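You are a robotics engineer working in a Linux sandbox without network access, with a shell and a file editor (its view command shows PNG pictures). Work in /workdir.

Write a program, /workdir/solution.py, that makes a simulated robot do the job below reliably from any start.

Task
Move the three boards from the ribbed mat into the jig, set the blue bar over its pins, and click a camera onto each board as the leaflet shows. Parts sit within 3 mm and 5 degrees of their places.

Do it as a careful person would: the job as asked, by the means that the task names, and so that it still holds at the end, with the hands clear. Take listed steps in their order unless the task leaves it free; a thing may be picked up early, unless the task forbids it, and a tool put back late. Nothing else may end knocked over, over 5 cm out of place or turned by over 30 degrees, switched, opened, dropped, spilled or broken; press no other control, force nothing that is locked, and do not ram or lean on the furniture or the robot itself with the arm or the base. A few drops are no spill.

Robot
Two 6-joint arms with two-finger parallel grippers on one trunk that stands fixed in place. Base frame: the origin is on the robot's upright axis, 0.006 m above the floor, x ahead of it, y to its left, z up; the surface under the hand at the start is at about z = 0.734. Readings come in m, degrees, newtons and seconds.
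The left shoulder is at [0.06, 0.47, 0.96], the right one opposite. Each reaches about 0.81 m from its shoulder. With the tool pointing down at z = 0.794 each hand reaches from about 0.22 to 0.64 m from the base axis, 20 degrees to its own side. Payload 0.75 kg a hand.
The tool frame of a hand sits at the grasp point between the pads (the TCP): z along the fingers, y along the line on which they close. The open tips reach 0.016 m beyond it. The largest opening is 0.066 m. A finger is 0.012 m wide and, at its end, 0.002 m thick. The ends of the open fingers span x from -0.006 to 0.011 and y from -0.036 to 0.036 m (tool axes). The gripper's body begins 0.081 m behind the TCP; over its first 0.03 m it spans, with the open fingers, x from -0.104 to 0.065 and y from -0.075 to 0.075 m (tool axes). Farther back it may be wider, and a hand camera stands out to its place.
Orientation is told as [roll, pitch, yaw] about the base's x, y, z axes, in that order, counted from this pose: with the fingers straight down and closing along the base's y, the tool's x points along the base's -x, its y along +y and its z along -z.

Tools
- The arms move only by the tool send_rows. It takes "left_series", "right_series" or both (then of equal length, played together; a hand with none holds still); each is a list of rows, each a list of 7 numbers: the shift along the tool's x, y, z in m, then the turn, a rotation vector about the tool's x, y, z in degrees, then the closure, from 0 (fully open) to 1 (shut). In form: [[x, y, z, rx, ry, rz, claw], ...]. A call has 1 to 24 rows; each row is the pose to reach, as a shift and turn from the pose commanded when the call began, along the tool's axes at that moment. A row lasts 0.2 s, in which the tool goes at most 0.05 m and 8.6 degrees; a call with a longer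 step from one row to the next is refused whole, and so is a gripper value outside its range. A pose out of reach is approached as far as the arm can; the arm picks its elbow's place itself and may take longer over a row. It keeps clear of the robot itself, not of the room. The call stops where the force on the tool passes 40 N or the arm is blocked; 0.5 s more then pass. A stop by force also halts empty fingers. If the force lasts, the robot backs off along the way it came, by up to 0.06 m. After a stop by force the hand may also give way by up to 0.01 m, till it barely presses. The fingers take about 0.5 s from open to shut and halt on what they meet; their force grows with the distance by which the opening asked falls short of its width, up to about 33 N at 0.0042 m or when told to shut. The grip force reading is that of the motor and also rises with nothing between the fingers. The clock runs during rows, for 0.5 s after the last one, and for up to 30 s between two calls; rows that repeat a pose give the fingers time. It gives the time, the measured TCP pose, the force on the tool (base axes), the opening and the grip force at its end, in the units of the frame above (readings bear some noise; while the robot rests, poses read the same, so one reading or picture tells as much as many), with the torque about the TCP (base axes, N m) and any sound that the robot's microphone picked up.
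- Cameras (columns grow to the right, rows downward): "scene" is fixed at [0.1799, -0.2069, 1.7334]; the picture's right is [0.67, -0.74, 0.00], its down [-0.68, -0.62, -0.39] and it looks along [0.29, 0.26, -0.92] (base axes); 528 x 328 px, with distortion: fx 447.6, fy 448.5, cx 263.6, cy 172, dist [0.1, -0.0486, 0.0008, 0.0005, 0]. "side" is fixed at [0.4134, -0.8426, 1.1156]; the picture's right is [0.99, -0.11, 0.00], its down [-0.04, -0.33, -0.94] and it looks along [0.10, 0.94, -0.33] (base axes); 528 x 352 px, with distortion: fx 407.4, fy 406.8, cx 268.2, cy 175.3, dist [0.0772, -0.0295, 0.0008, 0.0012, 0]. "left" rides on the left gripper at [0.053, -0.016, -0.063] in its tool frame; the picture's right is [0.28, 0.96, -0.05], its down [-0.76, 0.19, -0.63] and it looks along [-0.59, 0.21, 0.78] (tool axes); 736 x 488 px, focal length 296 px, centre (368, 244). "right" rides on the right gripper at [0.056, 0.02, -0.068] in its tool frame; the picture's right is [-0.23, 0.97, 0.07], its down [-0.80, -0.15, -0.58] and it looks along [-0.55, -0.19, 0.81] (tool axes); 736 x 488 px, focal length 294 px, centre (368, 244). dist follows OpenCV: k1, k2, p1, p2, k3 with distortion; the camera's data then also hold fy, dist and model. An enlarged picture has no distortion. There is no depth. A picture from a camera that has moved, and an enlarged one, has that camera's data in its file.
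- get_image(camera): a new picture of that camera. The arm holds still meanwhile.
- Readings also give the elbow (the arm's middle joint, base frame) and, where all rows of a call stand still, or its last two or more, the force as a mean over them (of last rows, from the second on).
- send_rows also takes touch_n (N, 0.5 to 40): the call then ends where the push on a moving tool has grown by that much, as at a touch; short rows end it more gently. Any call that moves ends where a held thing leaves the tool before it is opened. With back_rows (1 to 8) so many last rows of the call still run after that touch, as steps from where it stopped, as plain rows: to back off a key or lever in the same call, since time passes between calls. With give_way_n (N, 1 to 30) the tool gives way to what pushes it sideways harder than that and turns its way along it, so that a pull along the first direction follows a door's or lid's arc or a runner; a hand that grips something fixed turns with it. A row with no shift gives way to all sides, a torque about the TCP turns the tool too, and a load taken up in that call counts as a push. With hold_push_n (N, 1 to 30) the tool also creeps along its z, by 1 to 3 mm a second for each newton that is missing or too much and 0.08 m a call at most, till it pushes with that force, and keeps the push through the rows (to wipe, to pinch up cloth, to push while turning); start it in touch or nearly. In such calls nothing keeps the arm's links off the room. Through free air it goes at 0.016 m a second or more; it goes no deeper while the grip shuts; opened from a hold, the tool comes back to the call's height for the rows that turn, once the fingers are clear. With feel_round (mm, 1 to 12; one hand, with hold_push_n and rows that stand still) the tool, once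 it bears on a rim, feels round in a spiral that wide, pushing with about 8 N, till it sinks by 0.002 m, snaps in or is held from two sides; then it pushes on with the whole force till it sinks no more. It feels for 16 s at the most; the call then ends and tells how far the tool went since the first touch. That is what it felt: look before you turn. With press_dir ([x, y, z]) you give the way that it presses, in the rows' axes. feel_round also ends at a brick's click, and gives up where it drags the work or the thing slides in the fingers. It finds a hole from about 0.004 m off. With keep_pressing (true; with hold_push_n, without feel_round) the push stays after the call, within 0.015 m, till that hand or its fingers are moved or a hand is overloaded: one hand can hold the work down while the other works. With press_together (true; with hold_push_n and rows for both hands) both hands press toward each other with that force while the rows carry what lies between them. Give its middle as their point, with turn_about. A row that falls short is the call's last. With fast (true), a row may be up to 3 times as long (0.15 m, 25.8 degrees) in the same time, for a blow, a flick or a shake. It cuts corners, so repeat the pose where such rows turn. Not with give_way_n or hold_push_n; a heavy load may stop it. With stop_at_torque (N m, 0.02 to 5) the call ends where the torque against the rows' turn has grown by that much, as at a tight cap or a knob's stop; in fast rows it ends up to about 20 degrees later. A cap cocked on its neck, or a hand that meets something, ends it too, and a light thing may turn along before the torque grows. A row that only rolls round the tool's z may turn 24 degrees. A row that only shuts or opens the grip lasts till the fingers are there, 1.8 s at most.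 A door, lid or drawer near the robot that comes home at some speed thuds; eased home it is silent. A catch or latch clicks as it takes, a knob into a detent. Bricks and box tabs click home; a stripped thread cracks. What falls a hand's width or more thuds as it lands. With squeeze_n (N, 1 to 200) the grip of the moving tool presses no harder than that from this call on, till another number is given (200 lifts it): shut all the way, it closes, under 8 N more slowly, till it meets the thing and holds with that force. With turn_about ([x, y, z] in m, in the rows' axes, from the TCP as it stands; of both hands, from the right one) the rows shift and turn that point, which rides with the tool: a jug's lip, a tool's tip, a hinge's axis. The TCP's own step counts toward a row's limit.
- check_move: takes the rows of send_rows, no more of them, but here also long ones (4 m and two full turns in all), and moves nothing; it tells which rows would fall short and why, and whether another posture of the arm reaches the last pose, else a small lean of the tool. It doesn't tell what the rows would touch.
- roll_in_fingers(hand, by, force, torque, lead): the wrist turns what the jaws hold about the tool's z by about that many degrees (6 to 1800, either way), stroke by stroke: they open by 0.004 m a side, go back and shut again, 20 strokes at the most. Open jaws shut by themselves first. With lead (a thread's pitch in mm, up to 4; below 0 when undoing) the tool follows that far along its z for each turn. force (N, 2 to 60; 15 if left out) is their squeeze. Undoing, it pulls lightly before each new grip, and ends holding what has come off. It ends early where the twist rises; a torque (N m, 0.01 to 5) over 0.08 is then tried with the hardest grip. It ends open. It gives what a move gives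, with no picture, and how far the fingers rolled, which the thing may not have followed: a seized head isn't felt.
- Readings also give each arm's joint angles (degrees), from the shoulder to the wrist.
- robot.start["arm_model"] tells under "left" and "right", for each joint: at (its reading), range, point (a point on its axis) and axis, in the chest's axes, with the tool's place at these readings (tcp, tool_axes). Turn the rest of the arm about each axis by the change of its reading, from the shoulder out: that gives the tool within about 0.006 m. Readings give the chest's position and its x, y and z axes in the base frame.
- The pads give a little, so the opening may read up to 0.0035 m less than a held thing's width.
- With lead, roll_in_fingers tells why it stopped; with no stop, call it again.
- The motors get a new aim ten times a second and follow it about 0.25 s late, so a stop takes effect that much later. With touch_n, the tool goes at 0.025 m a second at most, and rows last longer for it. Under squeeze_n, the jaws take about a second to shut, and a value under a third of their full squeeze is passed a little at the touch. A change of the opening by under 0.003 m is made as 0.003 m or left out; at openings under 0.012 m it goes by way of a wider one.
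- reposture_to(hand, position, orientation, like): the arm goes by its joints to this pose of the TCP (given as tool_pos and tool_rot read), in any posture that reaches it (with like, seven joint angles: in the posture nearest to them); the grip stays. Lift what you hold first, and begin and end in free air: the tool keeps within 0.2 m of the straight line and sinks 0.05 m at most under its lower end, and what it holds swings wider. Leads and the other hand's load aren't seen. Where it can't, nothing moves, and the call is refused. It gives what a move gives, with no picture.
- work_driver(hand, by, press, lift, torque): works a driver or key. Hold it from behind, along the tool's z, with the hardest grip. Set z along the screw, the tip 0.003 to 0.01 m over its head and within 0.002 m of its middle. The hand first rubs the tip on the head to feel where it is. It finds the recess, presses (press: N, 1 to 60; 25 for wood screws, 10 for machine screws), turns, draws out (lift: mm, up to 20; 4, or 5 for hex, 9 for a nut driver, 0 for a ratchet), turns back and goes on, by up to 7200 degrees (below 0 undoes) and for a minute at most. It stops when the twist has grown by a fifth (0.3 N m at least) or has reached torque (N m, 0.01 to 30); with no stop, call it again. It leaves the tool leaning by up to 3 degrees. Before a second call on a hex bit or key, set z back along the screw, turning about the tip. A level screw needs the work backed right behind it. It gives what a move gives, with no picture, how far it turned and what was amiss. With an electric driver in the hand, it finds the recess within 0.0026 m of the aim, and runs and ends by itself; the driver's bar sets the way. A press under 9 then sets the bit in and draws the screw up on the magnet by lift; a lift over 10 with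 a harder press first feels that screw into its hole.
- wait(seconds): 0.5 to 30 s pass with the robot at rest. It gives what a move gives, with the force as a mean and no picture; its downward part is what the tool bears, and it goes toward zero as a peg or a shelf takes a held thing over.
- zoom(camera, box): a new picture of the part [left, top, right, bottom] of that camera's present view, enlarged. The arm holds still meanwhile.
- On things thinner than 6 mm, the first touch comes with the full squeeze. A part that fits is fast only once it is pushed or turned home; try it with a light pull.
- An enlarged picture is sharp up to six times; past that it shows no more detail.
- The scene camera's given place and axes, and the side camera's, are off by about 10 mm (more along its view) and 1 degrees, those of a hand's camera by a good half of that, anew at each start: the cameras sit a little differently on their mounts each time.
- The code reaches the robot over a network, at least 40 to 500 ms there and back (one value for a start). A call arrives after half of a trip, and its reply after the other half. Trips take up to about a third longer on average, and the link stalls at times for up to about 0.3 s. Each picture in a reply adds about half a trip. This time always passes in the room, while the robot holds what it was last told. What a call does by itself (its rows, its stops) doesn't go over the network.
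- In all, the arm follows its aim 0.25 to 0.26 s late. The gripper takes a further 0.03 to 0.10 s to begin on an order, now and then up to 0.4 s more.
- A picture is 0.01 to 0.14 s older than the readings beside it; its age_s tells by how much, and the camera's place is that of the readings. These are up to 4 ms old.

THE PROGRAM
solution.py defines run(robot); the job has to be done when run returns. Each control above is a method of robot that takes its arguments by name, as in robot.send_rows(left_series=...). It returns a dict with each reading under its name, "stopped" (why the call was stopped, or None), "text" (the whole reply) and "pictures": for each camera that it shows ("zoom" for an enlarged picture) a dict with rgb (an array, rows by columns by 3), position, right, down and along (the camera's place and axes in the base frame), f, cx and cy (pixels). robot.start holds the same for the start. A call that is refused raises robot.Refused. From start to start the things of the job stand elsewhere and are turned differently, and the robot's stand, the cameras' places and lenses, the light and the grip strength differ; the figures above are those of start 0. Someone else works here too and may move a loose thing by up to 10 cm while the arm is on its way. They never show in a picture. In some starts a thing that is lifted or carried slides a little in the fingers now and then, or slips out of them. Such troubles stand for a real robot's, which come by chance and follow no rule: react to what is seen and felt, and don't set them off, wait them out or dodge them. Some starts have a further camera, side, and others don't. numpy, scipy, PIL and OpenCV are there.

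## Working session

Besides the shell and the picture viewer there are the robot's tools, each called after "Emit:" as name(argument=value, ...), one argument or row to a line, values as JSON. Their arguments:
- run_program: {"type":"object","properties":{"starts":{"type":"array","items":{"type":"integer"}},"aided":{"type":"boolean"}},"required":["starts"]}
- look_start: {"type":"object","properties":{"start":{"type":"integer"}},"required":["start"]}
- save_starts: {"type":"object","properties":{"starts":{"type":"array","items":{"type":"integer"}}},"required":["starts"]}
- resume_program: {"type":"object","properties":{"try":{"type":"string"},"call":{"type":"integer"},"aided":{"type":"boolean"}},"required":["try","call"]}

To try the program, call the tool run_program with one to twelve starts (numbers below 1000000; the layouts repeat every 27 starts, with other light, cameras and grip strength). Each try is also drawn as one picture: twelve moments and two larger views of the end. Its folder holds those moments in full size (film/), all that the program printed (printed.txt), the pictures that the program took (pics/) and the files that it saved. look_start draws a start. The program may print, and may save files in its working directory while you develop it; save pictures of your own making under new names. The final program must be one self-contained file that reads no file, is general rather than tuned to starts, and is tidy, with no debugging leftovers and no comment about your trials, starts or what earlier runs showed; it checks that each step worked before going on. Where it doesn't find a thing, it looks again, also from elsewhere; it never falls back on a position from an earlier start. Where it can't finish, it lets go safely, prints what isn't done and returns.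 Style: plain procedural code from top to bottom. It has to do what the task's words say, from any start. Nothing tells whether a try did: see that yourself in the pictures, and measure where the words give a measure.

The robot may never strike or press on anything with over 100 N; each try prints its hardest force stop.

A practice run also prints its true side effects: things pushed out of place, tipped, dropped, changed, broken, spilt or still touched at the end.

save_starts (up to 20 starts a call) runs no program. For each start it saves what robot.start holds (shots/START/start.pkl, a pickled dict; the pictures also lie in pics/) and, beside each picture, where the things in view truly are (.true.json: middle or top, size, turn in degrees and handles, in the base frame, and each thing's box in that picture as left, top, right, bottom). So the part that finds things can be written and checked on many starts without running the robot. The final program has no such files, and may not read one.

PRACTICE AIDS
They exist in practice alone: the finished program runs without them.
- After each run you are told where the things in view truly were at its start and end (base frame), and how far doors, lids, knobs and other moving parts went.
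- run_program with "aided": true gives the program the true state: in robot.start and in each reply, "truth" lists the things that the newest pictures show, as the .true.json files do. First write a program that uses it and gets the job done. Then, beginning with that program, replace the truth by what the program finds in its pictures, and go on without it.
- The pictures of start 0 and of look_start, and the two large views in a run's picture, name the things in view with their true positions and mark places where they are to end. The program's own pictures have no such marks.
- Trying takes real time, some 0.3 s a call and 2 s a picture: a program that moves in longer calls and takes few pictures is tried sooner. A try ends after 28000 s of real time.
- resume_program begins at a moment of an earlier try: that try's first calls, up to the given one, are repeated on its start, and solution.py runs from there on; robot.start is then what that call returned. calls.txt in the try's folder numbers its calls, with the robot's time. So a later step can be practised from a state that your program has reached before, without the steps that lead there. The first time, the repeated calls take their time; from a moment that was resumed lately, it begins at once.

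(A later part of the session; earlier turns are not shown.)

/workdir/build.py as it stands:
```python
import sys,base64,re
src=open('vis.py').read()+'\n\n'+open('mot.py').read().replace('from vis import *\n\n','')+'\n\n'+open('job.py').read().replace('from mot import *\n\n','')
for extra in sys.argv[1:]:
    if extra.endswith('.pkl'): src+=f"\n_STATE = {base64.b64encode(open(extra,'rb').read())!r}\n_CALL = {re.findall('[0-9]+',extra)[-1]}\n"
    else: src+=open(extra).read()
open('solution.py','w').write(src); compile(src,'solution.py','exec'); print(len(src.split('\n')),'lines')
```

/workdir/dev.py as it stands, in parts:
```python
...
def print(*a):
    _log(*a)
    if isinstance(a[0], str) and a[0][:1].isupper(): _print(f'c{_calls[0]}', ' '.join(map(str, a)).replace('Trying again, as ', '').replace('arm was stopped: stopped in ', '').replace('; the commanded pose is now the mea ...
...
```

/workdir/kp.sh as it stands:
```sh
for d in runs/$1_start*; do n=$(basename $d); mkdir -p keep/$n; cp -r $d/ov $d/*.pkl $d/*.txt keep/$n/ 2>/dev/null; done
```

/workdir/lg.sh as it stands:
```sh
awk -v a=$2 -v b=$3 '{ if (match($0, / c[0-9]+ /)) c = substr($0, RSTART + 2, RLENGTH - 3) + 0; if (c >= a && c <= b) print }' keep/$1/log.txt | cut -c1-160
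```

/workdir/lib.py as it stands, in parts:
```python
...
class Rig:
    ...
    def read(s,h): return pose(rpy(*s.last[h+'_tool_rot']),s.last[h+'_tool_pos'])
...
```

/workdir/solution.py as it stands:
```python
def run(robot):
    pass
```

```bash
cd /workdir && sh kp.sh 098; cat > rel.py <<'E'
import re,sys
t=open(f'keep/{sys.argv[1]}/log.txt').read().split('CASE')[1:]
rows=[]
for c in t:
    c=c[:c.find('\n',c.find('RESULT'))]
    L=c.split('\n'); s=re.sub(r'\s+',' ',L[0])
    for l in L[1:]:
        if re.match(r'\s+(loosen|slid|slip_out)',l): s+=' |'+re.sub(r'F\[.*?\]|c\d+ moved|loosen','',re.sub(r'\s+',' ',l))
        if l.startswith('RESULT'): s+=' '+l[7:].replace('True','ok').replace('False','LIFTED')
        if 'pop' in l: s+=' POP'
    rows.append(s.replace('corner ','').replace('lean ','L').replace('roll ','r'))
for s in sorted(rows,key=lambda s:s.split()[2]): print(s)
E
python rel.py 098_start134; sh lg.sh 098_start134 440 452 | grep -v "#" | cut -c1-130;  sh lg.sh 097_start134 440 449 | grep -v "#" | cut -c1-130
```

```text
 0 V 0 L25 r2.7 [ 0. -0.1 2.3] |   [-0.2 1.7 0. ]  w11.2 g0.2 ok
 3 V 0 L25 r1.7 [-3.3 0. -0.2] |   [-0.1 1.2 0.4]  w11.6 g0.1 ok
 6 V 0 L15 r2.8 [-3.1 -0.5 2. ] |   [-0.2 2.4 0.9]  w11.6 g0.1 ok
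 9 V 0 L15 r0.7 [-5. 0.2 -1. ] |   [-0.2 1.1 0.6]  w11.6 g0.0 ok
 15 V 0 L45 r-2.5 [ 1.4 0.1 -0. ] |   [0.3 0.1 0.2]  w11.2 g0.1 ok
 18 V 0 L25 r-1.7 [-0.4 0.1 1.7] |   [ 0.6 -0.8 0.2]  w11.2 g0.2 ok
 21 V 0 L15 r1.0 [-3.6 -0. 0.2] |   [-1. 1.8 1.4]  w11.6 g0.1 ok
 24 V 0 L45 r-2.0 [-3. 0.1 0.6] |   [ 0.3 -0.7 0.6]  w11.6 g1.2 ok
 27 V 0 L15 r0.8 [-4.5 0.1 -0.6] |   [-0.9 0.6 -0. ]  w11.2 g0.0 LIFTED
 30 V 0 L25 r3.0 [-4.3 0.1 0.7] |   [ 0.8 -0.9 1. ]  w11.2 g0.0 ok
 33 V 0 L25 r1.0 [-3.8 0. -0.3] |   [ 0.6 2.2 -0.1]  w11.6 g0.1 ok
 1 V 1 L35 r2.0 [-3. 0.1 -0.2] |   [-0.1 0.7 0.3]  w11.2 g0.1 | slid [-6.8 -2.8 -0.4] 11.6 ok
 4 V 1 L15 r-0.6 [-4.6 0.1 1.3] |   [0.8 0.3 0.8]  w11.2 g0.0 | slid [-8.6 -0.3 0.1] 11.2 ok
 7 V 1 L25 r-1.3 [-2.5 0. -0. ] |   [0.1 0.9 0.1]  w11.2 g0.0 | slid [-7. -2.5 0.1] 11.6 ok
 10 V 1 L45 r-0.2 [-3. 0. 0.9] |   [1.3 0.1 1. ]  w11.2 g0.0 | slid [-7.9 -1.6 -2.2] 11.2 ok
 13 V 1 L35 r-2.1 [-1.7 0. 0.2] |   [0. 0.5 0. ]  w11.2 g0.1 | slid [-8.2 -2.6 -0.1] 11.6 ok
 16 V 1 L15 r-0.2 [-2.4 0. 2. ] |   [-1.5 0.1 -0.2]  w11.2 g0.0 | slid [-7.3 -1.4 -2.3] 11.2 ok
 19 V 1 L35 r2.8 [-1.2 0. 0.3] |   [0.8 1.1 1. ]  w11.2 g0.0 | slid [-7. -1.9 -1.1] 11.6 ok
 22 V 1 L25 r1.0 [-2.1 0. 1.3] |   [-1.4 1.3 -0.4]  w11.2 g0.0 | slid [-6.9 -2.6 -1.3] 11.2 ok
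 25 V 1 L45 r1.1 [-0.2 0.1 0.1] |   [0. 1.5 1. ]  w11.6 g0.0 | slid [-6.8 -1.6 -1.1] 11.6 ok
 28 V 1 L45 r-0.4 [1.3 0.1 2. ] |   [0.1 1.5 0.9]  w11.2 g0.1 | slid [-7.8 -2.2 -2.8] 11.2 ok
 31 V 1 L25 r-2.6 [-5. -0. -0.4] |   [ 0.2 -0.4 0.3]  w11.6 g0.2 | slid [-8.7 0.2 0.5] 11.2 ok
 34 V 1 L35 r1.4 [-0.9 0.1 1.3] |   [-0.4 1.7 0.6]  w12.5 g4.3 | slid [-4.4 -1.3 -0.8] 12.5 ok
 2 V 2 L25 r1.5 [-3.3 0.1 1. ] |   [0.3 1.1 0.5]  w11.2 g0.0 ok
 5 V 2 L25 r1.5 [-5. 0. -0.5] |   [2.4 2.2 5.1]  w11.6 g0.0 ok
 11 V 2 L45 r2.1 [-3.8 0.1 -0.4] |   [2.2 1.7 3. ]  w11.6 g0.4 ok
 14 V 2 L35 r-1.9 [-1.6 -0. 1.5] |   [-0.4 2.4 1.4]  w12.2 g3.9 LIFTED
 17 V 2 L45 r0.9 [-2.9 0. 0.1] |   [-0. 0.9 0.3]  w11.2 g0.1 ok
 20 V 2 L45 r-0.5 [-0.6 0. 2.2] |   [ 3.2 -0.8 1.7]  w11.2 g0.0 ok
 23 V 2 L45 r-1.7 [-2.8 0.1 0. ] |   [0.9 1.9 1.1]  w11.6 g0.2 ok
 26 V 2 L35 r-1.4 [-2.4 0.1 1.3] |   [ 0.3 -0.5 0.7]  w11.2 g0.0 ok
 32 V 2 L45 r-2.2 [0.8 0.1 1.3] |   [0.4 0.8 1.5]  w11.2 g0.1 ok
 35 V 2 L25 r-0.8 [-4.4 0.1 -0.5] |   [0.7 0.9 0.3]  w11.2 g0.0
press_home camera [ 0.3 -0.4  1.4] [ 0.7 -4.3 -0.4]
    press c442 8 moved [ 0.   0.  -0.1] F[-0.8, 0.5, 12.2] q[74.8 31. ] w7.3
    press c443 13 moved [ 0.1 -0.1  0. ] F[-0.3, -1.0, 17.2] q[74.9 30.8] w7.3
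    !! 444 ['heard: snap'] None
    press c444 18 moved [ 0.1 -0.1  0. ] F[-2.7, -2.6, 20.4] q[74.9 30.8] w7.3
    press c445 2 moved [-0.1  0.5 -0.3] F[-0.6, -0.6, 8.1] q[75.  30.6] w7.3
    loosen c446 moved [-0.3  0.8  0.4] F[-0.4, 0.2, 4.2] w11.2 g0.0
    slip_out c447 moved [-0.7 -0.6 -0.1] F[4.2, 2.4, 7.3] w10.9 g0.1
    slip_out c448 moved [-1.4 -0.2 -0.1] F[7.5, 6.3, 7.2] w10.6 g0.1
    slip_out c449 moved [-0.  -0.3  0.2] F[14.9, 8.9, 5.0] w10.2 g0.0
    !! 450 [] stopped in row 3 (right hand): the force on the tool passed its limit at 40 N (the readings are from after the stop)
    slip_out c450 moved [-1.8  0.7 -0.2] F[0.7, 0.7, -0.9] w10.9 g0.1
Trying again, as the right arm was stopped: stopped in row 3 (right hand): the force on the tool passed its limit at 40 N (the rea
    nudge c440 [0.6 1.  4.2] miss [-0.1 -0.8  0.3] spare [13.4] F[-1.1, -0.8, -1.3] w7.3
hover camera [ 0.4 -0.3  8.9] [ 0.1 -5.1 -0.9]
    nudge c444 [-0.4  0.4 -9.5] miss [0.9 0.6 3.5] spare [12.3] F[-6.2, -4.4, 2.9] w7.3
    press c445 2 moved [-0.2 -0.2 -0.1] F[-2.6, -2.5, 4.8] q[74.8 31. ] w7.3
press_home camera [ 0.6 -0.1  1.7] [ 0.8 -4.8 -0.2]
    press c448 8 moved [ 0.2  0.1 -0.4] F[-0.4, 1.6, 12.5] q[74.7 31.3] w7.3
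    press c449 13 moved [ 0.1 -0.1  0.1] F[-0.9, -0.7, 17.1] q[74.7 31.3] w7.3
    !! 450 ['heard: snap'] None
```

```bash
cd /workdir && wc -l vis.py mot.py job.py dev.py build.py
```

```text
  343 vis.py
  237 mot.py
  805 job.py
  141 dev.py
    6 build.py
 1532 total
```

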